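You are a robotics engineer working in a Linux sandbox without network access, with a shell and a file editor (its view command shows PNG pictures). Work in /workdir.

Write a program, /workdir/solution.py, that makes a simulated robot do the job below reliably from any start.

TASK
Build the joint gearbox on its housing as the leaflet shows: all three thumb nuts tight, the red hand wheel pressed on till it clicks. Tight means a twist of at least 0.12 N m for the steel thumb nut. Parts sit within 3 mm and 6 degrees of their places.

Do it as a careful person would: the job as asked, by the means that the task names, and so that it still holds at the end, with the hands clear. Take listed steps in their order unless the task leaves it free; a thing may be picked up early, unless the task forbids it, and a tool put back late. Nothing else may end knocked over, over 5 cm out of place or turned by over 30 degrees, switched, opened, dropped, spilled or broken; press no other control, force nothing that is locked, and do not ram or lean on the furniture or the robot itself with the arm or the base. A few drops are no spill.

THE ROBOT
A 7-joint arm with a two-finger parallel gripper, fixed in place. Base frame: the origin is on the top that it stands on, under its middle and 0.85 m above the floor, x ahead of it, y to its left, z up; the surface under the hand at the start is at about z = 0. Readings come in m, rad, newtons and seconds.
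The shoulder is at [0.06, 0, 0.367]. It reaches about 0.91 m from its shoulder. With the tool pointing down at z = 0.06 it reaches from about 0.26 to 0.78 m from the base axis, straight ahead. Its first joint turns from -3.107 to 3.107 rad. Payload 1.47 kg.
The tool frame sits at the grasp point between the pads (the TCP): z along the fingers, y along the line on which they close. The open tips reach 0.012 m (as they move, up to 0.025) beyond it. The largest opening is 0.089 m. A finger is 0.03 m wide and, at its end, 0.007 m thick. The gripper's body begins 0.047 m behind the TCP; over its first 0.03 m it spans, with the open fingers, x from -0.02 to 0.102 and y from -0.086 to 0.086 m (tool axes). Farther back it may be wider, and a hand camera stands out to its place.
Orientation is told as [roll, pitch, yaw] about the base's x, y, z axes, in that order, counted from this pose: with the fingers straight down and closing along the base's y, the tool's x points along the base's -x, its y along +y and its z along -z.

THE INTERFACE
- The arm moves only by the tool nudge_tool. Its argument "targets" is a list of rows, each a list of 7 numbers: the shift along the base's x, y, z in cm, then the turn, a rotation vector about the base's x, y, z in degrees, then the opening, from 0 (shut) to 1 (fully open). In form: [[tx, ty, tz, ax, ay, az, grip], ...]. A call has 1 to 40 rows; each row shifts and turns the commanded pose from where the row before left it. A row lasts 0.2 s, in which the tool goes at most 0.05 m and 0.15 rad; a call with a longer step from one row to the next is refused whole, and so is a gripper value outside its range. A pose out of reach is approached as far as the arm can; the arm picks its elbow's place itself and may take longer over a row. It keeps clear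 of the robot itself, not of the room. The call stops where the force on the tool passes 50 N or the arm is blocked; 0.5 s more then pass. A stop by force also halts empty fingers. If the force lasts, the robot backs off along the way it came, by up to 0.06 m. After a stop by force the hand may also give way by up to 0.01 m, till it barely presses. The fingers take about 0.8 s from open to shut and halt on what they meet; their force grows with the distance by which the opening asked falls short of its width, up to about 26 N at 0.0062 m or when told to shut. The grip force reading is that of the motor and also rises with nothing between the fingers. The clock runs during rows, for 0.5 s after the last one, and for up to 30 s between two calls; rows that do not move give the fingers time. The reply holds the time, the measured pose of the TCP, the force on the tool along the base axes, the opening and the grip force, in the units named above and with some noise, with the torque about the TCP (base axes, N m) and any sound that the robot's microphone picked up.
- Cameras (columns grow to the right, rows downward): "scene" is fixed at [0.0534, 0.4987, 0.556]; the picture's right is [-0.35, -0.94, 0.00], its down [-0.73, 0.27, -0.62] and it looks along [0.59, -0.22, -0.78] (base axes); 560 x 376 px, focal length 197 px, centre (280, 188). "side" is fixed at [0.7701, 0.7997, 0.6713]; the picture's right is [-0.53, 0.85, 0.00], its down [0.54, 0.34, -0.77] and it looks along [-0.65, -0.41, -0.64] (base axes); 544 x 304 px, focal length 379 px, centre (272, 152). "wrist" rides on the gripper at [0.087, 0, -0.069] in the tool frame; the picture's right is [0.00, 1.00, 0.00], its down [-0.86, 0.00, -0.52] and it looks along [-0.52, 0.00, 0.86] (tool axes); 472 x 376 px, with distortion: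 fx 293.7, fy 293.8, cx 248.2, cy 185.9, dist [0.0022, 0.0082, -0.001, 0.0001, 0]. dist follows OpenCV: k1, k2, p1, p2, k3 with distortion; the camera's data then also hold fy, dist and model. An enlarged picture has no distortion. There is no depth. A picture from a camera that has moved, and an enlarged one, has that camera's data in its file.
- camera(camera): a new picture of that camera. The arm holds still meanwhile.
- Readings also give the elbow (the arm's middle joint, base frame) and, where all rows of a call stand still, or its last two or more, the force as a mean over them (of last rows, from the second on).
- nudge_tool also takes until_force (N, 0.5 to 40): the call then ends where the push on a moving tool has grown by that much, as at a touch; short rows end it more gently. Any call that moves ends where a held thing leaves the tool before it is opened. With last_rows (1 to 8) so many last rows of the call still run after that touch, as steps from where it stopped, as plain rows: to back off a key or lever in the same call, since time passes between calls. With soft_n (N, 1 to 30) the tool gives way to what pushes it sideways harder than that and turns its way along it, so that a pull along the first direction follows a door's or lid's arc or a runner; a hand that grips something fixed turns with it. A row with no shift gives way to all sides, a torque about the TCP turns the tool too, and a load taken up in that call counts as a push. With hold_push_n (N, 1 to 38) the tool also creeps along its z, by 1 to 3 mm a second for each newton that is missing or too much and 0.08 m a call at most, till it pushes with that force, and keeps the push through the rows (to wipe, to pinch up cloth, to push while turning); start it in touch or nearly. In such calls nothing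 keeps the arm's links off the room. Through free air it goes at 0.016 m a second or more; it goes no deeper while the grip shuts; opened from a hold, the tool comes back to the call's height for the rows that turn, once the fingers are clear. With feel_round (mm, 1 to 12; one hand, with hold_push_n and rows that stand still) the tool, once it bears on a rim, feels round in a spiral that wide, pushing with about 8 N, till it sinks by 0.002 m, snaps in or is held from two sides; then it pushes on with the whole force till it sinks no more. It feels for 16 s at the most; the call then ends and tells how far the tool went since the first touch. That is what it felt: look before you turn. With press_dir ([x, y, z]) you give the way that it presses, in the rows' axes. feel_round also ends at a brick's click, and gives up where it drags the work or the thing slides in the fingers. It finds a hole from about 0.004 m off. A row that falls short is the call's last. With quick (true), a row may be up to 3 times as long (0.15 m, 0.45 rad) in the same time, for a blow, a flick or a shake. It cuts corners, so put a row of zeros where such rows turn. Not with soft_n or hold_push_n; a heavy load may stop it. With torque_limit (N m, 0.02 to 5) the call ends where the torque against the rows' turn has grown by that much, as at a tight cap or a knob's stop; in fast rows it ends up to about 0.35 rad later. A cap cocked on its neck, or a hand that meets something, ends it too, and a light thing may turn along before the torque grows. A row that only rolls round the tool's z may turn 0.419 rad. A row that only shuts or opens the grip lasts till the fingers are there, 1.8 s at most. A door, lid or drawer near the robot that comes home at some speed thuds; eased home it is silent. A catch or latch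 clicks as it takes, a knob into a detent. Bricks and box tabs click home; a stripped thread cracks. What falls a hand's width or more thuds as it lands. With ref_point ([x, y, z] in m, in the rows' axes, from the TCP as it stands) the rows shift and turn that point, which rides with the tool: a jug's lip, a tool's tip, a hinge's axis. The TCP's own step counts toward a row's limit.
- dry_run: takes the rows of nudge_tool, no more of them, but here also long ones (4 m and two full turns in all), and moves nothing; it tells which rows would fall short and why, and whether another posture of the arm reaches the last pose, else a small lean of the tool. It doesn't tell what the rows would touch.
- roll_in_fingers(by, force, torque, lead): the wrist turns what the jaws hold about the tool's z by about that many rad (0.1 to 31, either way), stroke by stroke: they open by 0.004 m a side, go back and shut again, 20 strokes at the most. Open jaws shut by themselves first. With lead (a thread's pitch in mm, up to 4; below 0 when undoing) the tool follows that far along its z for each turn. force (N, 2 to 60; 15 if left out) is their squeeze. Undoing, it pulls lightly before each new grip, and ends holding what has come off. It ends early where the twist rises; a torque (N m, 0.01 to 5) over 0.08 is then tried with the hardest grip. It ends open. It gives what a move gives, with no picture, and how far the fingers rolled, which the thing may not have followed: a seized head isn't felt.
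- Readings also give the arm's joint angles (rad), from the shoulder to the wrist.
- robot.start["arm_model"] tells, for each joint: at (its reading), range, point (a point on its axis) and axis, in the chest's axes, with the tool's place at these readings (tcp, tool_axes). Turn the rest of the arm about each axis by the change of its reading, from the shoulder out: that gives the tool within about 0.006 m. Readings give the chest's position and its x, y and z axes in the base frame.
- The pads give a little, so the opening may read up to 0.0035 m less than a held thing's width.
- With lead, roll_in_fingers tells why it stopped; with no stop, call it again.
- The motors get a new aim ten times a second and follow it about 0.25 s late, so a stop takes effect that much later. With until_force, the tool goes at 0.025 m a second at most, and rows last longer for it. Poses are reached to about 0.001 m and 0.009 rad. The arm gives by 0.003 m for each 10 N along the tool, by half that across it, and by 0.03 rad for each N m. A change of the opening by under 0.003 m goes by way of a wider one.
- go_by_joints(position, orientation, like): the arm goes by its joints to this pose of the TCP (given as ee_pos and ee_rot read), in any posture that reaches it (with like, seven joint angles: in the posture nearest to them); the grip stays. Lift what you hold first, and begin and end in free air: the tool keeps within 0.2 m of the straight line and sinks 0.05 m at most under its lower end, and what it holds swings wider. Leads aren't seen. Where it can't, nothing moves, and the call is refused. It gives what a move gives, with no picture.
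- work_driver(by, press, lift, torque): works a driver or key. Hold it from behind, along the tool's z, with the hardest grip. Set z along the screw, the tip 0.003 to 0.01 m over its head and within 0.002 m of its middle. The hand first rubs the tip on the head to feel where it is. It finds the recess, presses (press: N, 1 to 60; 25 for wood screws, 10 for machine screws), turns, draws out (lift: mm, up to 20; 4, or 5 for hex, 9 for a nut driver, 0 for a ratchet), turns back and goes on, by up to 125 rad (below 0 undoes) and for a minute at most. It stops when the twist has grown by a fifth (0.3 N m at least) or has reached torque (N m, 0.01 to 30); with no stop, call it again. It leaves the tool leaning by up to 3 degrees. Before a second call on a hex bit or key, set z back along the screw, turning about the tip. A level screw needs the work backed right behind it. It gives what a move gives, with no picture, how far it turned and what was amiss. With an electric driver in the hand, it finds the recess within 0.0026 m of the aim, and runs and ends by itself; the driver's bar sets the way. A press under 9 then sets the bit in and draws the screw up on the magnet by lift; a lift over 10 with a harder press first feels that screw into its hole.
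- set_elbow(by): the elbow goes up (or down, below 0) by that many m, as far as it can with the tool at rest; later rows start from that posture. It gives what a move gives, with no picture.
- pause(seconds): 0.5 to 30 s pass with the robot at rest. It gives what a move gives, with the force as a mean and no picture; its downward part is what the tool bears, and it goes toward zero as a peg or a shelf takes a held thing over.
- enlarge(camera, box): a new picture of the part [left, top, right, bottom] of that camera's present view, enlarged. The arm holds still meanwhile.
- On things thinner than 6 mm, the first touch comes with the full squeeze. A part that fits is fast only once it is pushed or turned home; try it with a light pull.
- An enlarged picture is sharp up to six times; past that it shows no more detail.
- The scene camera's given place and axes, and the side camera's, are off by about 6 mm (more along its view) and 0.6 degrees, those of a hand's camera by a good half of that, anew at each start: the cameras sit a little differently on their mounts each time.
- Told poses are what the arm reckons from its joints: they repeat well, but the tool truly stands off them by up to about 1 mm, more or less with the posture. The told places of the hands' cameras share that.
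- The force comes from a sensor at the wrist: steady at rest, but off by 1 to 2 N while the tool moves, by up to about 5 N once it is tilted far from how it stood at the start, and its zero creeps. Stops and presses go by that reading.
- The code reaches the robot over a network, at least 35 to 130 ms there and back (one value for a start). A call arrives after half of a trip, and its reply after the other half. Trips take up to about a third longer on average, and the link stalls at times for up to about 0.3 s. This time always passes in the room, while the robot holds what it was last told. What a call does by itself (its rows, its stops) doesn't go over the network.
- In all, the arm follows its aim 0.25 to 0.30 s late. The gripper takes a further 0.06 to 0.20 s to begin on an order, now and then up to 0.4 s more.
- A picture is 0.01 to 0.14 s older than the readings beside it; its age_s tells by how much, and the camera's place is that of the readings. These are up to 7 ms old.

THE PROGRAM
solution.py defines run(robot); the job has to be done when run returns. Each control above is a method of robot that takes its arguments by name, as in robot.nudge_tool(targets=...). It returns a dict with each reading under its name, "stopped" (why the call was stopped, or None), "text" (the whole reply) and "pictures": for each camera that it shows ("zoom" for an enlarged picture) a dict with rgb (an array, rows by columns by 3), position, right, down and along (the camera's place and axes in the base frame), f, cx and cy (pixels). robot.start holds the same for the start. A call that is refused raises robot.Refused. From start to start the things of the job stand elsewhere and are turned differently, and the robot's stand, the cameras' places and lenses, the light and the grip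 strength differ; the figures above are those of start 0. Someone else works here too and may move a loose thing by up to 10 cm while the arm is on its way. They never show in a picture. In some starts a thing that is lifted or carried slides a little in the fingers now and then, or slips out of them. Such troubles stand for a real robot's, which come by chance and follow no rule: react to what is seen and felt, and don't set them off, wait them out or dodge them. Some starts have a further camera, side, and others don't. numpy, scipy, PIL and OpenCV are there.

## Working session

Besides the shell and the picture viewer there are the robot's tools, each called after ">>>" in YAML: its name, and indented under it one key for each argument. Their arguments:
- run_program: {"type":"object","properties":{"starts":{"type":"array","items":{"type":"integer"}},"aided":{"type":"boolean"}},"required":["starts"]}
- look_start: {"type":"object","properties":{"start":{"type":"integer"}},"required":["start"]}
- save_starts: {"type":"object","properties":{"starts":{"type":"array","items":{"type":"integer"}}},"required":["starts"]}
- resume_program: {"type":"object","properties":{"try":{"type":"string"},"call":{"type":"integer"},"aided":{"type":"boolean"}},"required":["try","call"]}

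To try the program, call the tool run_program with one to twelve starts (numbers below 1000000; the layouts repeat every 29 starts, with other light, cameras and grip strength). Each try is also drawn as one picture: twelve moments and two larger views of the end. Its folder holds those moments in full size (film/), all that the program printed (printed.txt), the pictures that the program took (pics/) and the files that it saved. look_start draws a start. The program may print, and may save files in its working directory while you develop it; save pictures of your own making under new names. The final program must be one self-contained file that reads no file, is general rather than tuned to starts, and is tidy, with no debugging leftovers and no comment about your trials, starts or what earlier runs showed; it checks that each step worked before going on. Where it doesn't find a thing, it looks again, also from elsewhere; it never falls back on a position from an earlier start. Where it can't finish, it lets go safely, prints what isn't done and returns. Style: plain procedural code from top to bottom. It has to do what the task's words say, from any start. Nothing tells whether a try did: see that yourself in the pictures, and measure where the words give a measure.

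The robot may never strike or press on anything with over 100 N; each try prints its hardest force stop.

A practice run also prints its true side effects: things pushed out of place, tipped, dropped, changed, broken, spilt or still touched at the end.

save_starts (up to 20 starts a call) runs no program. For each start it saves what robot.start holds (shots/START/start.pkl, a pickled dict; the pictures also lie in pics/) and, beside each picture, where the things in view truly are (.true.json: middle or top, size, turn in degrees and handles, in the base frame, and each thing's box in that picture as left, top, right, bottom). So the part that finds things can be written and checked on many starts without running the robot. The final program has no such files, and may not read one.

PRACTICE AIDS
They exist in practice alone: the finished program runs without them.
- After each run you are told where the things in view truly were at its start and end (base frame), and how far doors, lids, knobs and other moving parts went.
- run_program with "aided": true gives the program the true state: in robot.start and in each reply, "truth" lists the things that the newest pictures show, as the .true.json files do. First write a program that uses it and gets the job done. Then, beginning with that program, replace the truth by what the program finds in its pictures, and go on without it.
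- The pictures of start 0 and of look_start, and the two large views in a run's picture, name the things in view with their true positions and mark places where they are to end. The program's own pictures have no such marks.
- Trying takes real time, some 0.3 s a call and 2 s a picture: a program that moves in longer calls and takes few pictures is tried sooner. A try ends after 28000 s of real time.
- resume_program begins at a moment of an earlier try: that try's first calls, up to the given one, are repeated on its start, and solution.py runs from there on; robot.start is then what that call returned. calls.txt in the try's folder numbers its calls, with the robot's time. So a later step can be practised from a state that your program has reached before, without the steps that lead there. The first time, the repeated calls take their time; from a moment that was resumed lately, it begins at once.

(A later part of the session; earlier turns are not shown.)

```bash
cd /workdir && cat dev/c_pics.py dev/d_fit.py dev/e_room.py dev/f_move.py
```

```text
# ---------------------------------------------------------------- pictures

def as_view(picture, correction=np.eye(4)):
    """A picture as a pinhole view: its pixels, the camera's pose and its lens."""
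    rgb = picture["rgb"]
    centre = np.array([picture["cx"], picture["cy"]]) - 0.5
    if picture.get("dist") is not None:
        lens = np.array([[picture["f"], 0, centre[0]], [0, picture["fy"], centre[1]], [0, 0, 1]])
        pinhole = np.array([[picture["f"], 0, centre[0]], [0, picture["f"], centre[1]], [0, 0, 1]])
        maps = cv2.initUndistortRectifyMap(lens, np.array(picture["dist"], float), None, pinhole,
                                           rgb.shape[1::-1], cv2.CV_32FC1)
        rgb = cv2.remap(rgb, *maps, cv2.INTER_CUBIC, borderMode=cv2.BORDER_REPLICATE)
    axes = turn(rotvec_of(np.column_stack([picture["right"], picture["down"], picture["along"]])))
    return {"rgb": rgb, "camera": pose(picture["position"], axes) @ correction, "f": picture["f"], "centre": centre}


def project(view, points):
    """Pixel places (column, row) and depths of points."""
    local = (np.asarray(points) - view["camera"][:3, 3]) @ view["camera"][:3, :3]
    depth = np.maximum(local[..., 2], 1e-4)
    return view["centre"] + view["f"] * local[..., :2] / depth[..., None], depth


def rays(view, pixels):
    """Directions through pixels, scaled to a depth of one."""
    flat = (np.asarray(pixels) - view["centre"]) / view["f"]
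    return np.concatenate([flat, np.ones_like(flat[..., :1])], -1) @ view["camera"][:3, :3].T


def on_level(view, pixels, height):
    eye, ray = view["camera"][:3, 3], rays(view, pixels)
    return eye + ray * ((height - eye[2]) / np.minimum(ray[..., 2:], -1e-6))


def in_picture(view, pixels, border=0):
    return ((pixels >= border) & (pixels <= np.array(view["rgb"].shape[1::-1]) - 1 - border)).all(-1)


def sample(image, pixels):
    """The image's values at a two-dimensional array of pixel places."""
    pixels = np.clip(pixels, -1e4, 1e4).astype(np.float32)
    return cv2.remap(image, pixels[..., 0], pixels[..., 1], cv2.INTER_LINEAR, borderMode=cv2.BORDER_REPLICATE)


def log_colours(rgb):
    return np.log(rgb.astype(np.float32) + 8)


def spot_board(view):
    """The rough pose of the board, by its wood and the housing in its middle, and how well that matches."""
    step = 5 * MM
    places = grid(np.arange(-0.9, 1.3, step), np.arange(-1.2, 1.2, step), [0.025])[:, :, 0]
    pixels = project(view, places)[0]
    seen = in_picture(view, pixels)
    colours = sample(log_colours(view["rgb"]), pixels)
    warmth = colours[..., 0] - colours[..., 2]
    warmth = np.clip(warmth - np.median(warmth[seen]), -0.3, 0.35) * seen
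    light = (colours[..., 0] - np.median(colours[seen][:, 0])) * seen

    def likeness(image, template, floor):
        template = (template - template.mean()) / template.std() / template.size
        spread = cv2.blur(image * image, template.shape) - cv2.blur(image, template.shape) ** 2
        return cv2.filter2D(image, -1, template.astype(np.float32)) / np.sqrt(np.abs(spread) + floor ** 2)

    best = (-1, None)
    offsets = np.arange(-72, 73) * step
    for angle in np.arange(0, 180, 3) * DEG:
        local = np.abs(grid(offsets, offsets, [0])[:, :, 0] @ turn(Z * angle))
        board = (local[..., :2] < BOARD_HALF).all(-1) * 1.0
        plate = (local[..., :2] < PLATE_HALF).all(-1) * 1.0
        floor = (np.linalg.norm(local, axis=-1) < FLOOR_RADIUS) * 1.0
        score = (likeness(warmth, board - 2 * plate + floor, 0.03)
                 + likeness(light, (floor - plate)[53:-53, 53:-53], 0.1)) / 2
        spot = np.unravel_index(score.argmax(), score.shape)
        if score[spot] > best[0]:
            best = (score[spot], pose(places[spot] * [1, 1, 0], turn(Z * angle)))
    return best


# ---------------------------------------------------------------- fitting outlines to pictures

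def line(start, end, count):
    """Points along a straight edge, each with the edge's direction."""
    points = np.linspace(start, end, count)
    return np.hstack([points, np.tile(unit(points[-1] - points[0]), (count, 1))])


def behind_rounds(rounds, points, eye):
    """Which points are hidden from the eye by upright cylinders (x, y, radius, bottom, top)."""
    x, y, radius, bottom, top = (np.asarray(rounds) + [0, 0, -0.1 * MM, 0.1 * MM, -0.1 * MM]).T[:, :, None]
    ray = eye - points + 1e-9
    dx, dy = points[:, 0] - x, points[:, 1] - y
    flat = ray[:, 0] ** 2 + ray[:, 1] ** 2
    middle = -(dx * ray[:, 0] + dy * ray[:, 1]) / flat
    half = np.sqrt(np.maximum(middle ** 2 - (dx ** 2 + dy ** 2 - radius ** 2) / flat, 0))
    ends = np.sort([(bottom - points[:, 2]) / ray[:, 2], (top - points[:, 2]) / ray[:, 2]], axis=0)
    return (np.minimum(middle + half, ends[1]) > np.maximum(np.maximum(middle - half, ends[0]), 0)).any(0)


def behind_boxes(boxes, frame, points, eye):
    """Which points are hidden from the eye by boxes (lowest corner, highest corner) given in a frame."""
    points, eye = apply(inverse(frame), points), apply(inverse(frame), eye)
    ends = (np.asarray(boxes)[:, :, None] - points) / (eye - points + 1e-9)
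    return (np.minimum(ends.max(1).min(-1), 0.8) > np.maximum(ends.min(1).max(-1), 0.002)).any(0)


def rim(x, y, radius, height, count):
    """Points round a rim, each with the rim's direction. The disc's rim is lobed."""
    angles = around(count)
    if radius == DISC_RADIUS:
        radius = (radius + np.cos(8 * np.outer(angles, [1, 2, 3])) @ DISC_LOBES)[:, None]
    points = radius * radial(angles) + [x, y, height]
    return np.hstack([points, unit(np.roll(points, -1, 0) - np.roll(points, 1, 0))])


def outline(shape, eye):
    """The edges of a shape that show from the eye, all in the shape's frame."""
    edges = []
    for x, y, radius, bottom, top in shape["rounds"]:
        count = int(np.clip(radius * 5000, 16, 128))
        for height, facing in ((bottom, eye[2] < bottom), (top, eye[2] > top)):
            edge = rim(x, y, radius, height, count)
            edges.append(edge[facing | ((np.cross(edge[:, 3:], Z) * (eye - edge[:, :3])).sum(1) > 0)])
        away = np.hypot(eye[0] - x, eye[1] - y)
        if away > 1.2 * radius and radius != DISC_RADIUS:
            sides = np.arctan2(eye[1] - y, eye[0] - x) + np.arccos(radius / away) * np.array([1, -1])
            count = 2 + int((top - bottom) * 800 * away / np.linalg.norm(eye))
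            for side in radius * radial(sides) + [x, y, 0]:
                edges.append(line(side + Z * (bottom + MM), side + Z * (top - MM), count))
    for x, y, radius, height in shape["mouths"]:
        edges.append(rim(x, y, radius, height, int(np.clip(radius * 5000, 20, 96))))
    edges = np.vstack(edges)
    return edges[~behind_rounds(shape["rounds"], edges[:, :3], eye)]


def edge_pixels(view, frame, edges):
    """Where a frame's edges fall in a view: their points, pixels, normals in the picture and depths."""
    points = apply(frame, edges[:, :3])
    pixels, depth = project(view, points)
    along = unit(project(view, apply(frame, edges[:, :3] + 1e-5 * edges[:, 3:]))[0] - pixels)
    keep = in_picture(view, pixels, 3)
    return points[keep], pixels[keep], (along[:, ::-1] * [1, -1])[keep], depth[keep]


def nearest_edges(view, pixels, normals, reach):
    """How many pixels along each normal the likeliest edge lies, and how sure that edge is (0 to 1)."""
    if "tones" not in view:
        view["tones"] = np.sqrt(cv2.GaussianBlur(view["rgb"].astype(np.float32), (0, 0), 0.7) + 4)
    steps = np.arange(-np.ceil(reach) - 1, np.ceil(reach) + 1.1, 0.5)
    places = pixels[:, None] + steps[:, None] * normals[:, None]
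    sideways = normals[:, None, ::-1] * [1, -1]
    profile = sum(sample(view["tones"], places + k * sideways) for k in (-1.5, 0, 1.5)) / 3
    slope = np.linalg.norm(np.gradient(profile, 0.5, axis=1), axis=2)
    before, here, after = slope[:, :-2], slope[:, 1:-1], slope[:, 2:]
    merit = np.sqrt(here) * np.exp(-0.7 * (steps[1:-1] / reach) ** 2) * ((here >= before) & (here > after))
    best = np.arange(len(pixels)), merit.argmax(1)
    fine = (before - after)[best] / np.minimum((before + after - 2 * here)[best], -1e-6) / 4
    sure = np.clip((here[best] - 0.12) / 0.4, 0, 1) * (merit[best] > 0)
    return steps[1:-1][best[1]] + np.clip(fine, -0.5, 0.5), sure


def fit(edges_of, frame, views, reaches, slack, slack_axes=np.eye(3), pivot=(0, 0, 0)):
    """Moves a frame till its edges lie on those in the views. Returns it and the share of its edges that are met.

    The search narrows through the reaches. Slack is how far the frame may be expected to shift along, and to turn
    about, each of the slack axes."""
    first = frame
    weights = np.kron(np.eye(2), slack_axes.T) / np.array(slack)[:, None]
    met = []
    for reach in reaches:
        middle = apply(frame, pivot)
        rates, misses, trust, limits, met = [], [], [], [], []
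        for view in views:
            points, pixels, normals, depth = edge_pixels(view, frame, edges_of(frame, view))
            if len(points) < 5:
                continue
            pixel = depth.mean() / view["f"]
            offset, sure = nearest_edges(view, pixels, normals, max(reach / pixel, 2))
            lean = ((pixels - view["centre"]) * normals).sum(1) / view["f"]
            across = np.column_stack([normals, -lean]) @ view["camera"][:3, :3].T
            rates.append(np.hstack([across, np.cross(points - middle, across)]))
            misses.append(offset * depth / view["f"])
            trust.append(sure)
            limits.append(np.full(len(points), max(reach / 3, 0.7 * pixel)))
            met.append(np.sqrt(sure) * np.exp(-(misses[-1] / max(0.6 * MM, 1.5 * pixel)) ** 2))
        if not rates:
            return frame, 0.0
        rates, misses, trust, limits = (np.concatenate(v) for v in (rates, misses, trust, limits))
        strayed = np.r_[middle - apply(first, pivot), rotvec_of(frame[:3, :3] @ first[:3, :3].T)]
        step = np.zeros(6)
        for widen in (3, 1.5, 1, 1):
            weight = trust / (1 + ((misses - rates @ step) / (widen * limits)) ** 2) ** 2 / (0.4 * MM) ** 2
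            step = np.linalg.solve(rates.T * weight @ rates + weights.T @ weights,
                                   rates.T @ (weight * misses) - weights.T @ weights @ strayed)
        frame = pose(middle + step[:3], turn(step[3:])) @ shifted(frame, -middle)
    met = np.concatenate(met)
    return frame, float(met.sum() / max(len(met), 25))




# ---------------------------------------------------------------- room for the arm

def fingertip(width):
    """How far the fingertips reach beyond the TCP at an opening."""
    return np.sqrt(0.055 ** 2 - (0.035465 - (FULL_OPENING - width) / 2) ** 2) - 0.030039


def hand_boxes(width):
    """Boxes round what the hand camera sees of the hand, in the tool frame."""
    tip, half = fingertip(width) / MM, width / 2 / MM
    boxes = [[(-17, half - 0.5, tip - 20), (17, half + 9, tip + 1)], [(-17, half - 0.5, -60), (17, half + 16, tip - 15)],
             [(-17, 0, -90), (17, half + 45, tip - 38)]]
    return np.sort(np.vstack([boxes, np.array(boxes) * [1, -1, 1]]), axis=1) * MM


def hand_balls(width):
    """The hand as balls (x, y, z, radius) in the tool frame, with a margin on all but the fingers."""
    tip, half = fingertip(width) / MM, width / 2 / MM
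    side = [(x, half + out, tip, 0) for x in np.linspace(15, -15, 9) for out in (0, 3.5, 7)]
    side += [(x, half + share * (7 + 0.48 * up), tip - up, 0) for up in (3, 6, 9, 12, 15, 18, 22, 27, 33)
             for x in range(-16, 17, 4 if up in (9, 22) else 8) for share in ((0, 0.35, 0.7, 1) if abs(x) == 16 else (0, 1))]
    side += [(x, half + out, tip - up, 10) for x in (-7, 7) for out, up in ((11, 35), (11, 48), (24, 48), (28, 62))]
    side += [(0, (half + 28) * (1 - share) + 38 * share, (tip - 62) * (1 - share) - 100 * share, 19)
             for share in (0.15, 0.5, 0.85)]
    side += [(0, y, z, 25) for y in (9, 28) for z in (-67, -85)]
    side += [(x, 20, z, 30) for x in (-14, 14) for z in (-100, -125, -150)]
    side += [(x, 5, z, 18) for x in (60, 80, 96) for z in (-73, -90)]
    middle = [(-38, 0, -96, 26), (60, 0, -115, 26)] + [(0, 0, z, 50) for z in (-185, -215, -245, -275)]
    return np.vstack([side, np.array(side) * [1, -1, 1, 1], middle]) * MM


def distance_outside(*excesses):
    """The signed distance to a solid, from how far a point lies beyond it in each of its directions."""
    return np.sqrt(sum(np.maximum(excess, 0) ** 2 for excess in excesses)) + np.minimum(reduce(np.maximum, excesses), 0)


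def gap_to_boxes(boxes, points):
    points = np.ascontiguousarray(points.T)
    return reduce(np.minimum, (distance_outside(*np.maximum(low[:, None] - points, points - high[:, None]))
                               for low, high in boxes))


def gap_to_rounds(rounds, points):
    east, north, up = np.ascontiguousarray(points.T)
    return reduce(np.minimum, (distance_outside(np.sqrt((east - x) ** 2 + (north - y) ** 2) - radius,
                                                np.maximum(bottom - up, up - top))
                               for x, y, radius, bottom, top in rounds))


def gap_to_map(points):
    cells = (apply(inverse(world["map"]), points) - MAP_CORNER) / MAP_CELL
    return ndimage.map_coordinates(world["free"], np.moveaxis(cells, -1, 0), order=1, mode="nearest")


def gap_to_stand(points):
    return np.minimum(gap_to_boxes(STAND_BOXES, points), gap_to_rounds(STAND_ROUNDS, points))


def solid_of(kind):
    return SHAPES[kind].get("solid", SHAPES[kind]["rounds"])


def gap_to_part(part, points):
    return gap_to_rounds(solid_of(part["kind"]), apply(inverse(part["pose"]), points))


def gap_to_ground(points):
    return np.minimum(points[:, 2], gap_to_boxes(BOARD_BOXES, apply(inverse(world["board"]), points)))


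@lru_cache(None)
def rim_points(kind):
    return np.vstack([rim(x, y, radius, z, 16 if radius < 0.02 else 48)[:, :3]
                      for x, y, radius, *ends in SHAPES[kind]["rounds"] for z in ends])


def gaps(balls, without=None):
    """How far balls (x, y, z, radius) are from everything known. Gaps of over 2 cm are not told apart."""
    points, radii = balls.reshape(-1, 4)[:, :3], balls.reshape(-1, 4)[:, 3]
    result = gap_to_map(points)
    near = np.flatnonzero(np.abs(points[:, 1]) - radii < 0.25)
    result[near] = np.minimum(result[near], gap_to_stand(points[near]))
    result -= np.clip(0.7 * (result - radii), 0, 7 * MM)  # these two are known less well
    near = np.flatnonzero(points[:, 2] - radii < 0.05)
    result[near] = np.minimum(result[near], gap_to_ground(points[near]))
    low = np.flatnonzero(points[:, 2] - radii < 0.14)
    least, most = (np.ascontiguousarray(points[low].T) + sign * (radii[low] + 0.02) for sign in (-1, 1))
    all_least, all_most = least.min(1, initial=9), most.max(1, initial=-9)
    for thing in world["fixed"] + world["parts"]:
        rims = apply(thing["pose"], rim_points(thing["kind"]))
        first, last = rims.min(0), rims.max(0)
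        if thing is not without and thing is not arm["held"] and (first < all_most).all() and (last > all_least).all():
            near = low[((first[:, None] < most) & (last[:, None] > least)).all(0)]
            result[near] = np.minimum(result[near], gap_to_part(thing, points[near]))
    return np.minimum(result - radii, 0.02).reshape(balls.shape[:-1])


def carried(balls, tools):
    """Balls given in the tool frame, for each of the tool poses."""
    points = balls[:, :3] @ tools[:, :3, :3].transpose(0, 2, 1) + tools[:, None, :3, 3]
    return np.concatenate([points, np.broadcast_to(balls[:, 3:], (*points.shape[:2], 1))], -1)


def out_of_sight(part, tools):
    """Whether mapped things hide a part from the hand camera, for each tool pose."""
    eyes, middle = (tools @ arm["mount"])[:, :3, 3], middle_of(part)
    return (gap_to_map(middle + np.arange(12, 110, 5)[:, None, None] * MM * unit(eyes - middle)) < 2 * MM).any(0)


def forearm_room(joints):
    points = forward(joints)[1]
    places = np.linspace(points[:, 3], points[:, 5], 8, axis=1)[:, 2:]
    return gaps(np.concatenate([places, np.full((*places.shape[:2], 1), 0.075)], -1)).min(1)


def room(joints):
    """The smallest gap left round the forearm, the hand and what it holds, for each posture."""
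    balls = hand_balls(arm["width"])
    if arm["held"]:
        balls = np.vstack([balls, np.pad(apply(arm["hold"], rim_points(arm["held"]["kind"])), ((0, 0), (0, 1)))])
    return np.minimum(gaps(carried(balls, forward(joints)[0])).min(1), forearm_room(joints))


# ---------------------------------------------------------------- moving

def note(reply):
    """Keeps the readings of a reply."""
    arm["tool"] = pose(reply["ee_pos"], Rotation.from_euler("xyz", reply["ee_rot"]).as_matrix() @ TOOL_DOWN)
    arm["joints"] = np.array(reply["joint angles"])
    arm["width"] = reply["grip_width"]
    arm["twist"] = reply["torque"][2]
    arm["sounds"] += [row for row in reply["text"].splitlines() if row.startswith("heard")]
    arm["aim"] = arm["tool"]
    arm["force"] = np.array(reply.get("mean force", reply["ft_force"]))  # DEV
    if "heard" in reply["text"]: log("  HEARD", arm["sounds"][-1:])  # DEV
    return reply


def is_at(tool, tolerance=5 * MM):
    return distance(arm["tool"], tool) < tolerance and np.linalg.norm(twist_between(arm["tool"], tool)) < 0.1


def send(aims, **options):
    """Moves the tool from pose to pose, a row for each. Tells whether it ran through without a stop."""
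    opening = float(np.clip(arm["opening"] / FULL_OPENING, 0, 1))
    for first in range(0, len(aims), 40):
        stops = [arm["aim"], *aims[first:first + 40]]
        rows = [np.r_[100 * (b - a)[:3, 3], twist_between(a, b) / DEG, opening].round(7).tolist()
                for a, b in zip(stops, stops[1:])]
        reply = note(arm["robot"].nudge_tool(targets=rows, **options))
        if "hold_push_n" in options or reply["stopped"] or not is_at(stops[-1], 2 * MM): log("  send", options, "err", (arm["tool"] - stops[-1])[:3, 3] * 1e3, "F", arm["force"], "w %.1f" % (arm["width"] * 1e3), extra(reply))  # DEV
        if reply["stopped"]:
            if "left the tool" in reply["stopped"]:
                note(arm["robot"].pause(seconds=0.6))
            return False
        if "hold_push_n" not in options and is_at(stops[-1]):
            arm["aim"] = stops[-1]
    return True


def glide(goal, speed=0.15, rest=0, **options):
    """Moves the tool along a straight line, then stands still for so many rows. Tells whether nothing stopped it."""
    start = arm["aim"]
    shift, twist = (goal - start)[:3, 3], twist_between(start, goal)
    count = int(max(np.linalg.norm(shift) / (ROW_TIME * speed), np.linalg.norm(twist) / 0.12)) + 1
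    aims = [pose(start[:3, 3] + share * shift, turn(share * twist) @ start[:3, :3])
            for share in np.minimum(np.arange(1, count + rest + 1) / count, 1)]
    through = send(aims, **options)
    if not through and "until_force" in options:
        arm["aim"] = pose(start[:3, 3] + unit(shift) * (unit(shift) @ (arm["tool"] - start)[:3, 3]), goal[:3, :3])
    return through


def stand_still():
    glide(arm["aim"])


def set_fingers(opening, rest=0):
    arm["opening"] = opening
    glide(arm["aim"], rest=rest)


def swing_by_joints(joints, tool):
    """Lets the robot go to a posture. Tells whether nothing stopped it."""
    try:
        reply = note(arm["robot"].go_by_joints(
            position=tool[:3, 3].tolist(), like=joints.tolist(),
            orientation=Rotation.from_matrix(tool[:3, :3] @ TOOL_DOWN).as_euler("xyz").tolist()))
    except arm["robot"].Refused:
        log("  refused", sys.exc_info()[1], arm["joints"], joints)  # DEV
        return True
    if reply["stopped"] or np.abs(arm["joints"] - joints).max() > 0.25: log("  swing", arm["joints"], joints, extra(reply))  # DEV
    if not reply["stopped"] and is_at(tool):
        arm["aim"] = tool
    return not reply["stopped"]


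def swing_by_rows(joints, tool):
    """Leads the tool gently along the way that the joints take to a posture. Tells whether nothing stopped it."""
    fine = forward(np.linspace(arm["joints"], joints, 21))[0]
    pace = max(max(distance(a, b) / 0.035, np.linalg.norm(twist_between(a, b)) / 0.12) for a, b in zip(fine, fine[1:]))
    through = send([*forward(np.linspace(arm["joints"], joints, int(20 * pace) + 3))[0][1:-1], tool])
    if np.abs(arm["joints"] - joints).max() > 0.6: log("  rows", arm["joints"], joints)  # DEV
    return through


def swing(joints, tool=None):
    """Goes to a posture. Tells whether the tool got there."""
    tool = forward(joints)[0][0] if tool is None else tool
    first, second = (swing_by_rows, swing_by_joints) if arm["held"] else (swing_by_joints, swing_by_rows)
    return first(joints, tool) and (is_at(tool) or second(joints, tool)) and is_at(tool)


def raise_elbow():
    """Brings the arm into its usual posture, with the tool where it is."""
    tool = arm["aim"]
    note(arm["robot"].set_elbow(by=0.2))
    swing(postures([tool])[0][0], tool)


def travel(tool, joints):
    """Takes the tool to a pose on a free way. Tells whether it got there."""
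    start = arm["joints"]
    middle = radial((start[0] + joints[0]) / 2)
    between = pose(arm["shoulder"] * [1, 1, 0] + 0.38 * middle,
                   turn(Z * ((start[0] + joints[0] - start[6] - joints[6]) / 2 + np.pi)) @ TOOL_DOWN)
    ways = [[]]
    for rise in (0.04, 0.10, 0.20):
        found, reached = postures([shifted(arm["tool"], Z * rise), shifted(between, Z * (0.12 + rise)),
                                   shifted(tool, Z * rise)])
        ways += [list(found[use]) for use in ([0], [2], [1], [0, 2], [0, 1], [1, 2], [0, 1, 2]) if reached[use].all()]
    best = (-np.inf, None)
    for way in ways:
        stops = [start, *way, joints]
        path = np.vstack([np.linspace(a, b, 2 + int(np.abs(b - a).max() / 0.025)) for a, b in zip(stops, stops[1:])])
        left = room(path)
        places = forward(path)[0][:, :3, 3]
        wanted = np.min([left[end] + 0.15 * np.linalg.norm(places - places[end], axis=1) for end in (0, -1)], 0)
        wanted = np.minimum(wanted, 0.009 if arm["held"] else 0.013)
        best = max(best, ((left - wanted).min(), way), key=lambda entry: entry[0])
        if best[0] > -MM:
            break
    if best[0] < -MM: log("  tight way %.1f" % (best[0] * 1e3), len(best[1]))  # DEV
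    return best[0] > -8 * MM and all(swing(stop) for stop in best[1]) and swing(joints, tool)
```

```bash
cd /workdir && cat dev/j_plan.py dev/k_survey.py dev/z_dev.py
```

```text
# ---------------------------------------------------------------- where the parts go

def built(*kinds):
    return [part for part in world["parts"] if part["built"] and part["kind"] in (kinds or COUNTS)]


def loose(*kinds):
    return [part for part in world["parts"] if not part["built"] and part["kind"] in (kinds or COUNTS)]


def free_seats(kind):
    """Where parts of a kind have yet to go, as the parts under them stand; the seat nearest to the robot first."""
    housing, under = world["housing"], {part["kind"]: part["pose"] for part in built()}
    if kind in ("roller", "nut"):
        seats = [housing @ pose([x * MM, y * MM, 0]) for x, y in (PINS if kind == "roller" else STUDS)]
    elif kind == "bearing":
        seats = [under["shaft"] @ pose(X * CAM)]
    elif kind == "disc":
        seats = [pose(under["bearing"][:3, 3], housing[:3, :3])]
    elif kind == "flange":  # a little towards the disc, so that its legs clear the rims of the holes
        seats = [pose((0.85 * under["shaft"] + 0.15 * under["disc"])[:3, 3], under["disc"][:3, :3])]
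    else:
        seats = [under["shaft"] if kind == "wheel" else housing]
    seats = [pose([*seat[:2, 3], housing[2, 3] + HEIGHTS[kind][2] * MM]) @ spun(heading(seat)) for seat in seats]
    seats = [seat for seat in seats if all(distance(seat, part["pose"]) > 0.01 for part in built(kind))]
    return sorted(seats, key=lambda seat: np.linalg.norm(seat[:3, 3] - arm["shoulder"]))


def seat_for(part):
    """The free seat that is nearest to a part, turned as much like it as its shape allows."""
    seat = min(free_seats(part["kind"]), key=lambda seat: distance(seat, part["pose"]))
    step = REPEATS.get(part["kind"], 1e-6)
    return seat @ spun(step * np.round(heading(inverse(seat) @ part["pose"]) / step))


def on_seat(part, height=None):
    """Whether a part is on its pin or shaft, at most so far over its seat; or else as far as it may be let go."""
    off = inverse(seat_for(part)) @ part["pose"]
    height = max(release_heights(part["kind"])) + 2.5 * MM if height is None else height
    return (-2.5 * MM < off[2, 3] < height and np.hypot(*off[:2, 3]) < 2.5 * MM
            and angle_between(off[:3, 2], Z) < np.clip(height / radius_of(part["kind"]), 1.5 * DEG, 12 * DEG))


def release_heights(kind):
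    """The heights over its seat at which a part may be let go. A roller also slides down its pin by itself."""
    return [(HEIGHTS[kind][1] - HEIGHTS[kind][2]) * MM] + [19 * MM] * (kind == "roller")


def release_poses(part):
    kind = part["kind"]
    if on_seat(part):
        return np.array([shifted(seat_for(part), Z * release_heights(kind)[0])])
    return np.array([shifted(seat, Z * height) @ spun(spin) for height in release_heights(kind)
                     for seat in free_seats(kind) for spin in np.arange(0, 359 * DEG, REPEATS.get(kind, 15 * DEG))])


def rise_of(kind):
    """How far over the place where it is let go a part is clear of what it goes onto."""
    return (HEIGHTS[kind][0] - HEIGHTS[kind][1] + 11) * MM


# ---------------------------------------------------------------- planning how to take and place a part

def crowding(gap):
    """The cost of a gap round the hand: nothing from 3 mm on, and endless where the hand would touch."""
    return np.where(gap < 0, np.inf, 4 * np.clip(1 - gap / (3 * MM), 0, 1) ** 2)


def way_up(tools):
    """The steepest direction along the pads of each tool pose."""
    return unit(Z - tools[..., :3, 1] * tools[..., 2, 1, None])


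def pose_costs(tools, backs, opening, without=None):
    """What speaks against each tool pose and the straight way back from it, and the posture at the end of that way."""
    costs, joints = np.zeros(len(tools)), np.zeros((len(tools), 7))
    backs, balls = np.broadcast_to(backs, (len(tools), 3)), hand_balls(opening)
    few = balls[(np.abs(balls[:, 0]) == balls[0, 0]) & (balls[:, 2] == balls[0, 2]) | (balls[:, 3] > 20 * MM)]
    for share, some, solve in ((0, few, False), (0, balls[::5], True), (0, balls, False), (0.2, balls[::2], False),
                               (0.55, balls[::2], False), (1, balls[::2], True)):
        live = np.flatnonzero(costs < np.inf)
        if not len(live):
            break
        moved = tools[live]
        moved[:, :3, 3] += share * backs[live]
        costs[live] = np.maximum(costs[live], crowding(gaps(carried(some, moved), without).min(1)))
        live, moved = live[costs[live] < np.inf], moved[costs[live] < np.inf]
        if solve and len(live):
            found, good = postures(moved)
            good &= (forearm_room(found) > 0) & ((share == 0) | (np.abs(found - joints[live]).max(1) < 0.7))
            costs[live[~good]], joints[live] = np.inf, found
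    awkward = [np.abs(joints[:, 6]) - 2.3, 2 * (0.4 - np.abs(joints[:, 5])), 8 * (joints[:, 3] - 2.85)]
    return costs + np.clip(awkward, 0, None).sum(0), joints


@lru_cache(None)
def holds_on(offset, width, bottom, top):
    """The tool poses, in a part's frame, that bring the pads onto a grip, and what speaks against each."""
    lean, aside, depth = grid(around(48), np.arange(-8, 9) * 1.6 * MM, np.arange(-4, 9) * 1.2 * MM).reshape(-1, 3).T
    middles = np.column_stack([aside, 0 * aside, fingertip(width) - depth])
    tools = np.tile(np.eye(4), (len(lean), 1, 1))
    tools[:, :3, :3] = turn(np.outer(lean, Y)) @ TOOL_DOWN
    tools[:, :3, 3] = [0, offset, (bottom + top) / 2] - np.einsum("nij,nj->ni", tools[:, :3, :3], middles)
    side = middles[:, None] + np.linspace(-0.5, 0.5, 41)[:, None] * (top - bottom) * tools[:, None, 2, :3]
    inset = np.minimum(PAD_HALF - np.abs(side[..., 0]), fingertip(width) - PAD_SETBACK - side[..., 2])
    covered = (inset > 0).mean(1)
    enough = np.minimum(covered * max(1, (top - bottom) / (7 * MM)), 1)
    costs = (3 * (1 - enough) + 0.4 * (1 - covered) + 3 * (1 - inset.max(1) / (3.5 * MM)).clip(0)
             + 30 * np.abs(aside) + 2 * (width > 0.06))
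    good = (enough > 0.5) & (inset.max(1) > 1.5 * MM)
    return tools[good], costs[good]


def ways_round(frames, grip, surcharge=0.0):
    """The ways (tool pose, width, cost) to take a grip from above, for each of the frames that it is given in."""
    holds, costs = holds_on(*grip)
    ways = np.zeros((len(frames), len(holds)), [("tool", float, (4, 4)), ("width", float), ("cost", float)])
    ways["tool"], ways["width"] = np.asarray(frames)[:, None] @ holds, grip[1]
    slant, askew = np.arccos(np.clip(-ways["tool"][..., 2, 2], -1, 1)), np.abs(ways["tool"][..., 2, 1])
    ways["cost"] = costs + 0.6 * slant + 3 * askew + surcharge
    return ways[(slant < STEEPEST) & (askew < 0.45)]


def exact_ways(part):
    """The ways to take a part across its axis, so that it keeps its pose in the fingers."""
    frame = part["pose"]
    level = (world["board"][:3, 1] if abs(frame[2, 2]) > 0.99 else np.cross(Z, frame[:3, 2])) @ frame[:3, :3]
    frames = [frame @ spun(angle) for angle in np.arctan2(-level[0], level[1]) + around(24)]
    return np.concatenate([ways_round(frames, tuple(grip)) for grip in SHAPES[part["kind"]]["grips"]])


def rough_ways(part):
    """The ways to take a part by its middle from any side, in which it may swivel as the fingers close."""
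    rims, ways = apply(part["pose"], rim_points(part["kind"])), []
    for angle in heading(world["board"]) + around(24):
        frame = pose(middle_of(part), turn(Z * angle))
        across = apply(inverse(frame), rims)[:, 1]
        skew = abs(np.sin(2 * angle_between(frame[:3, 1], part["pose"][:3, 2])))
        ways.append(ways_round([frame @ pose(Y * (across.min() + across.max()) / 2)],
                               (0, round(np.ptp(across), 3), -MM, MM), 0.7 + 0.7 * skew))
    return np.concatenate(ways)


def best_goal(part, hold, width, goals, rise, start):
    """The goal that a part held in this way is best brought to, the first ones by choice: cost, pose, posture above."""
    best = (np.inf, None, None)
    for first in range(0, len(goals), 72):
        some = goals[first:first + 72]
        if first / len(goals) + 0.3 < best[0]:
            costs, joints = pose_costs(some @ inverse(hold), Z * rise, width + PLAY, part)
            costs += 0.03 * np.abs(joints - start).sum(1) + (first + np.arange(len(some))) // 24 * 24 / len(goals)
            if costs.min() < best[0]:
                best = (costs.min(), some[costs.argmin()], joints[costs.argmin()])
    return best


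def upright_tilts(kind):
    return 0, SETTLING_TILTS.get(kind, 0) * DEG


def resting_tilt(lean, tilts):
    """The tilt, within a range, at which to set down a part whose axis leans by so much from the fingers'."""
    return np.clip(lean - 60 * DEG, *tilts)


def best_way(part, ways, play, goals_for, rise, tilts=(0, 0)):
    """The best of the ways to take a part that lets it reach one of the goals for its hold; its cost may be endless."""
    lean = np.arccos(np.clip(-ways["tool"][:, :3, 2] @ part["pose"][:3, 2], -1, 1))
    slant = np.abs(lean - resting_tilt(lean, tilts))
    ways = ways.copy()
    ways["cost"] += 0.6 * slant + 0.5 * slant ** 2
    for failed in world["failed ways"]:
        ways["cost"] += 2 * np.exp(-((ways["tool"] - failed)[:, :3] ** 2 * [4, 4, 4, 2000]).sum((1, 2)))
    ways = ways[slant < STEEPEST]
    ways = ways[np.argsort(ways["cost"])]
    best, tried, hits = {"cost": np.inf}, set(), 0
    for batch in np.split(ways, np.cumsum(np.minimum(50 * 2 ** np.arange(40), 3000))):
        if not len(batch) or batch["cost"][0] + 0.4 > best["cost"] or hits > 10:
            break
        joints = np.zeros((len(batch), 7))
        for width in np.unique(batch["width"]):
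            alike = batch["width"] == width
            tools = batch["tool"][alike]
            costs, joints[alike] = pose_costs(tools, HOVER * way_up(tools), width + play)
            costs += 2 * out_of_sight(part, pose(Z * HOVER) @ tools)
            batch["cost"][alike] += costs + 0.03 * np.abs(joints[alike] - arm["joints"]).sum(1)
        enough = hits + 3
        for k in np.argsort(batch["cost"]):
            tool, width, cost = batch[k]
            if cost + 0.2 >= best["cost"] or hits == enough:
                break
            hold = inverse(tool) @ part["pose"]
            likeness = (width, *hold[:3, 0 if part["kind"] in REPEATS else 2:].round(4).ravel())
            if likeness not in tried:
                tried.add(likeness)
                cost += best_goal(part, hold, width, goals_for(hold), rise, joints[k])[0]
                hits += cost < np.inf
                if cost < best["cost"]:
                    best = {"cost": cost, "tool": tool, "hold": hold, "width": width, "joints": joints[k],
                            "opening": width + max(play, 3 * MM)}
    return best


def free_spots(part):
    """A few places on open ground within easy reach where a part can be set down, the best first."""
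    spots = apply(world["board"], grid(np.arange(-0.19, 0.11, 0.01), np.arange(-0.3, 0.301, 0.01), [0]).reshape(-1, 3))
    spots[:, 2] = level_under(spots)
    size = max(radius_of(part["kind"]), height_of(part["kind"]) / 2)
    spots = spots[(level_under(spots[:, None] + (size + 0.012) * radial(around(8))) == spots[:, 2:]).all(1)]
    radii = np.linspace(0, size + 0.05, 14)
    probes = spots[:, None, None] + radii[:, None, None] * radial(around(24)) + Z * 4 * MM
    blocked = gaps(np.pad(probes, ((0, 0),) * 3 + ((0, 1),)), part) < 3.9 * MM
    open_radius = np.cumprod(~blocked.any(2), 1).mean(1) * radii[-1]
    reach = np.linalg.norm((spots - arm["shoulder"])[:, :2], axis=1)
    merit = (open_radius + spots[:, 2] - 0.2 * (np.abs(reach - 0.46) - 0.09).clip(0)
             - 0.02 * np.linalg.norm(spots - part["pose"][:3, 3], axis=1))
    merit[open_radius < size + 0.012] = -np.inf
    chosen = []
    while len(chosen) < 6 and merit.max() > -np.inf:
        chosen.append(spots[merit.argmax()])
        merit[np.linalg.norm(spots - chosen[-1], axis=1) < 0.07] = -np.inf
    return chosen


def resting_poses(kind, hold, spots, tilts):
    """The poses in which a part held in this way touches down on the spots, tilted within a range."""
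    hanging = TOOL_DOWN @ hold[:3, :3]
    lean = angle_between(hanging[:, 2], Z)
    axis = unit(np.cross(hanging[:, 2], Z) + 1e-9 * Y)
    frame = pose(axes=turn(axis * (lean - resting_tilt(lean, tilts))) @ hanging) @ pose(-Z * height_of(kind) / 2)
    frame = shifted(frame, -Z * apply(frame, rim_points(kind))[:, 2].min())
    turned = [spun(angle) @ frame for angle in around(24)]
    return np.array([shifted(frame, spot) for spot in spots for frame in turned])


def plan_move(part, plays, seating=True):
    """The best way to take a part to its seat or, at a surcharge, to open ground, upright or on its side; or None."""
    kind, ways, best = part["kind"], exact_ways(part), {"cost": np.inf}
    detour = 3 + 4 * part.get("detours", 0)
    options = [(0, None)] * seating + [(detour, upright_tilts(kind))] + [(detour + 1.5, LYING)] * (kind not in FLAT)
    for tighter, play in enumerate(plays):
        for surcharge, tilts in options:
            surcharge += 2 * tighter
            if best["cost"] < surcharge + 1:
                break
            if tilts is None:
                goals = release_poses(part)
                way = best_way(part, ways, play, lambda hold: goals, rise_of(kind))
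            else:
                spots = free_spots(part)
                more = np.concatenate([ways, rough_ways(part)]) if tilts == LYING and kind != "shaft" else ways
                way = best_way(part, more, play, lambda hold: resting_poses(kind, hold, spots, tilts), HOVER, tilts)
            if way["cost"] + surcharge < best["cost"]:
                best = {**way, "cost": way["cost"] + surcharge, "tilts": tilts}
    return best if best["cost"] < np.inf else None


def plan_next(kind):
    """The part to take next for a step, and the way to take it: one of its kind, or else one that is in their way."""
    parts = sorted(loose(kind), key=lambda part: distance(part["pose"], world["housing"]) - 0.1 * part["pose"][2, 2])
    middles = np.array([middle_of(part) for part in parts])
    others = [other for other in loose() if other["kind"] != kind and gap_to_part(other, middles).min() < 0.04]
    for plays in ([PLAY, PLAY / 2], [0.8 * MM]):
        for part in parts + others:
            way = plan_move(part, plays, part["kind"] == kind)
            if way:
                return part, way
    return None, None


# ---------------------------------------------------------------- looking round

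def true_up_camera():
    """Trims the camera's tilt till the housing shows in the same place however the wrist is rolled."""
    middle, rates, places = apply(world["board"], Z * FLOOR_TOP), [], []
    housing, tips = shifted(world["board"], Z * FLOOR_TOP), pose(Z * 0.01)
    for wrist in (2.2, 0.2, -1.8):
        for _ in viewpoints([middle * [1, 1, 0] + Z * EYE_HEIGHT], -Z, wrist):
            view = close_up(middle, 0.19)
            housing, score = max((fit(edges_for("housing"), housing @ spun(quarter), [view],
                                      np.array([14, 10, 6, 3, 2, 1, 0.7]) * MM, [0.02, 0.02, 1e-6, 1e-6, 1e-6, 0.1])
                                  for quarter in around(4)), key=lambda entry: entry[1])
            log("true up %.2f" % score, housing[:3, 3] * 1e3)  # DEV
            if score > 0.5:
                ray = housing[:3, 3] - apply(arm["tool"], tips[:3, 3])
                moves = np.cross(view["camera"][:3, :2].T, ray)
                rates.append(np.hstack([np.eye(2), -(moves - ray * moves[:, 2:] / ray[2])[:, :2].T]))
                places.append(housing[:2, 3])
    if len(rates) == 3:
        tilt = np.linalg.lstsq(np.vstack(rates), np.concatenate(places), rcond=None)[0][2:]
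        log("tilt", tilt / DEG, "left", (np.vstack(rates) @ np.linalg.lstsq(np.vstack(rates), np.concatenate(places), rcond=None)[0] - np.concatenate(places)) * 1e3)  # DEV
        trim = tips @ pose(axes=turn(arm["mount"][:3, :2] @ tilt)) @ inverse(tips)
        arm["correction"] = inverse(arm["mount"]) @ trim @ arm["mount"] @ arm["correction"]


def survey():
    """Finds the board, the housing, the parts and the things round them. Tells whether the board was found."""
    robot = arm["robot"]
    board = max((spot_board(as_view(robot.camera(camera=name)["pictures"][name]))
                 for name in robot.start["pictures"] if name != "wrist"), key=lambda entry: entry[0])[1]
    if board[:3, 0] @ board[:3, 3] < 0:
        board = board @ spun(np.pi)
    world.update(board=board, map=board, fixed=[], parts=[],
                 free=np.broadcast_to(np.arange(MAP_CELLS[2]) * MAP_CELL - UNSEEN_HEIGHT, (1, 1, MAP_CELLS[2])))
    glide(shifted(arm["tool"], Z * max(0, UNSEEN_HEIGHT + 0.08 - arm["tool"][2, 3])))
    if abs(arm["joints"][2]) > 0.5:
        raise_elbow()
    for _ in viewpoints(apply(board, [(0, y, EYE_HEIGHT) for y in (0.2, 0.1, -0.1)]), -Z, 1.8):
        score = calibrate_camera()
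        log("calib %.2f" % score, arm["correction"][:3, 3] * 1e3, rotvec_of(arm["correction"][:3, :3]) / DEG)  # DEV
        if score > 0.85:
            break
    true_up_camera()
    places = apply(board, grid(np.arange(-0.22, 0.22, 3 * MM), np.arange(-0.4, 0.4, 3 * MM), np.arange(5, 51, 5) * MM))
    eyes = [(0.07 * (-1) ** k, y, EYE_HEIGHT) for k, y in enumerate([-0.26, -0.26, -0.14, -0.05, 0.05, 0.14, 0.28, 0.28])]
    views = [sharp_view(places[::6, ::6, 3].reshape(-1, 3)) for _ in viewpoints(apply(board, eyes), -Z)]
    triples = [[view["plain"] for view in views[first:first + 3]] for first in (1, 3, 5)]
    for target in np.array([(-0.25, 0.25, 0.08), (0.05, 0.45, 0.08), (0.3, 0.15, 0.08), (0.3, -0.15, 0.08), (0.05, -0.45, 0.08)]):
        eye = target * [0.1, 0.45, 0] + [0.1 * (target[1] < 0), 0, EYE_HEIGHT + 0.02]
        eyes = eye + 0.06 * radial(around(3)) @ turn_onto(-Z, target - eye).T
        triples.append([hand_view(arm["robot"].camera(camera="wrist")["pictures"]["wrist"])
                        for _ in viewpoints(apply(board, eyes), board[:3, :3] @ unit(target - eye))])
    pickle.dump(dict(board=board, mount=arm["mount"], corr=arm["correction"], sharp=[pack(v) for v in views], out=[[pack(v) for v in t] for t in triples[3:]]), open("survey.pkl", "wb"))  # DEV
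    if len(views) < 4 or fit_board(views) < 0.45:
        return False
    world.update(rough=rough_cloud(triples), felt=np.zeros((0, 3)))
    spot_parts(views, places, COUNTS)
    world["fine"] = fine_cloud(views, loose())
    build_map()
    np.savez("cloud.npz", rough=world["rough"], fine=world["fine"])  # DEV
    log("found", [(p["kind"], round(float(p["score"]), 2), (middle_of(p) * 1e3).round().astype(int).tolist(), int(angle_between(p["pose"][:3, 2], Z) / DEG)) for p in world["parts"]])  # DEV
    for part in world["parts"]:
        part["pose"] = grounded(part["kind"], part["pose"])
    return True


def grounded(kind, frame):
    """A part's pose, set onto the table or the board if it is all but there."""
    lowest = apply(frame, rim_points(kind))[:, 2].min()
    drop = min(np.array([0, *BOARD_BOXES[:, 1, 2]]) - lowest, key=abs)
    return shifted(frame, Z * drop) if abs(drop) < 4 * MM else frame


def look_for(kind, place, radius):
    """Looks from several sides for the parts that are missing or have moved round a place. Tells if one is of a kind."""
    place = place * [1, 1, 0]
    steps = np.arange(-radius, radius, 3 * MM)
    places = grid(steps, steps, np.arange(5, 86, 5) * MM) + place
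    above = np.clip(apply(inverse(world["board"]), place), [-0.2, -0.3, 0], [0.08, 0.3, 0]) + Z * (0.27 + radius)
    eyes = apply(world["board"], above + 0.085 * radial(around(4) + np.pi / 4))
    views = [sharp_view(places[::4, ::4, 3].reshape(-1, 3))
             for _ in viewpoints(eyes, unit(place - apply(world["board"], above)))]
    if len(views) < 2:
        return False
    gone = [part for part in loose() if np.abs(middle_of(part) - place)[:2].max() < radius and is_gone(part, views)]
    world["parts"] = [part for part in world["parts"] if not any(part is other for other in gone)]
    log("  GONE" if gone else "  still", [p["kind"] for p in gone], world.pop("ratings", 0))  # DEV
    known = len(world["parts"])
    spot_parts(views, places, {other: COUNTS[other] - len(built(other) + loose(other)) for other in (kind, *COUNTS)})
    world["fine"] = np.vstack([world["fine"], fine_cloud(views, world["parts"][known:])])
    build_map()
    for part in world["parts"][known:]:
        part["pose"] = grounded(part["kind"], part["pose"])
    log("LOOKED for", kind, place, radius, len(views), [(p["kind"][0], round(float(p["score"]), 2), (middle_of(p) * 1e3).round(), int(angle_between(p["pose"][:3, 2], Z) / DEG)) for p in world["parts"][known:]])  # DEV
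    pickle.dump((kind, place, radius, [pack(v) for v in views]), open("look%04d.pkl" % arm["robot"].n, "wb"))  # DEV
    return any(part["kind"] == kind for part in world["parts"][known:])


def search(kind):
    """Looks over the whole board and round it for missing parts of a kind. Tells whether any was found."""
    places = [(0, 0.25), (0, 0), (0, -0.25), (-0.25, 0.2), (0.25, 0.15), (0.25, -0.2), (0.05, -0.5), (-0.3, -0.1)]
    return any(look_for(kind, apply(world["board"], [x, y, 0]), 0.17) for x, y in places)


def find_again(part, radius=0.13):
    """Replaces a part that is not as it was thought to be by what can be found of it."""
    world["parts"] = [other for other in world["parts"] if other is not part]
    if look_for(part["kind"], middle_of(part), radius):
        loose(part["kind"])[-1]["detours"] = part.get("detours", 0)


import os, sys  # DEV
T0 = time.time()  # DEV
def log(*a):  # DEV
    np.set_printoptions(suppress=True, precision=2, linewidth=250)  # DEV
    with open('log.txt', 'a') as f: print('%d|%d' % (getattr(arm['robot'], 'n', 0), time.time() - T0), *a, file=f)  # DEV
def extra(r):  # DEV
    known = ('clock', 'ee_pos', 'ee_rot', 'ft_force', 'torque:', 'grip_width', 'grip_force', 'joint angles', 'elbow', 'chest', 'mean force')  # DEV
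    return ' / '.join(l for l in r['text'].splitlines() if l.strip() and not l.startswith(known))[:420]  # DEV
def pack(v):  # DEV
    v = {k: x for k, x in v.items() if k != 'tones'}  # DEV
    v['rgb'] = cv2.imencode('.png', v['rgb'])[1]  # DEV
    if 'plain' in v: v['plain'] = pack(v['plain'])  # DEV
    return v  # DEV
def snap(tag, v, items):  # DEV
    im = cv2.resize(np.ascontiguousarray(v['rgb'][..., ::-1]), None, fx=1.5, fy=1.5, interpolation=cv2.INTER_CUBIC)  # DEV
    for (e, f), col in zip(items, [(0, 255, 0), (255, 0, 255), (255, 255, 0)] * 9):  # DEV
        for p in (edge_pixels(v, f, e(f, v))[1] + .5) * 1.5 - .5: cv2.circle(im, (int(p[0] * 8), int(p[1] * 8)), 6, col, -1, cv2.LINE_AA, 3)  # DEV
    name = 's%04d_%s' % (getattr(arm['robot'], 'n', 0), tag)  # DEV
    cv2.imwrite(name + '.jpg', im)  # DEV
    with open('snaps.pkl', 'ab') as f: pickle.dump((name, pack(v), [f for _, f in items]), f)  # DEV
def keep_state(tag):  # DEV
    with open('states.pkl', 'ab') as f: pickle.dump((getattr(arm['robot'], 'n', 0), tag, {k: v for k, v in world.items() if k not in ('free', 'rough', 'fine', 'tried')}, {k: v for k, v in arm.items() if k not in ('robot', 'lens')}), f)  # DEV
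class Counting:  # DEV
    def __init__(s, r): s.r, s.n, s.start, s.Refused = r, 0, r.start, r.Refused  # DEV
    def __getattr__(s, k):  # DEV
        s.n += 1  # DEV
        return getattr(s.r, k)  # DEV
_work_on = work_on  # DEV
def work_on(kind):  # DEV
    import traceback  # DEV
    try: _work_on(kind)  # DEV
    except Exception:  # DEV
        log('EXCEPTION', traceback.format_exc()[-1500:])  # DEV
        if os.environ.get('STRICT'): raise  # DEV
        if holding(): set_down(arm['held'], upright_tilts(arm['held']['kind']))  # DEV
```

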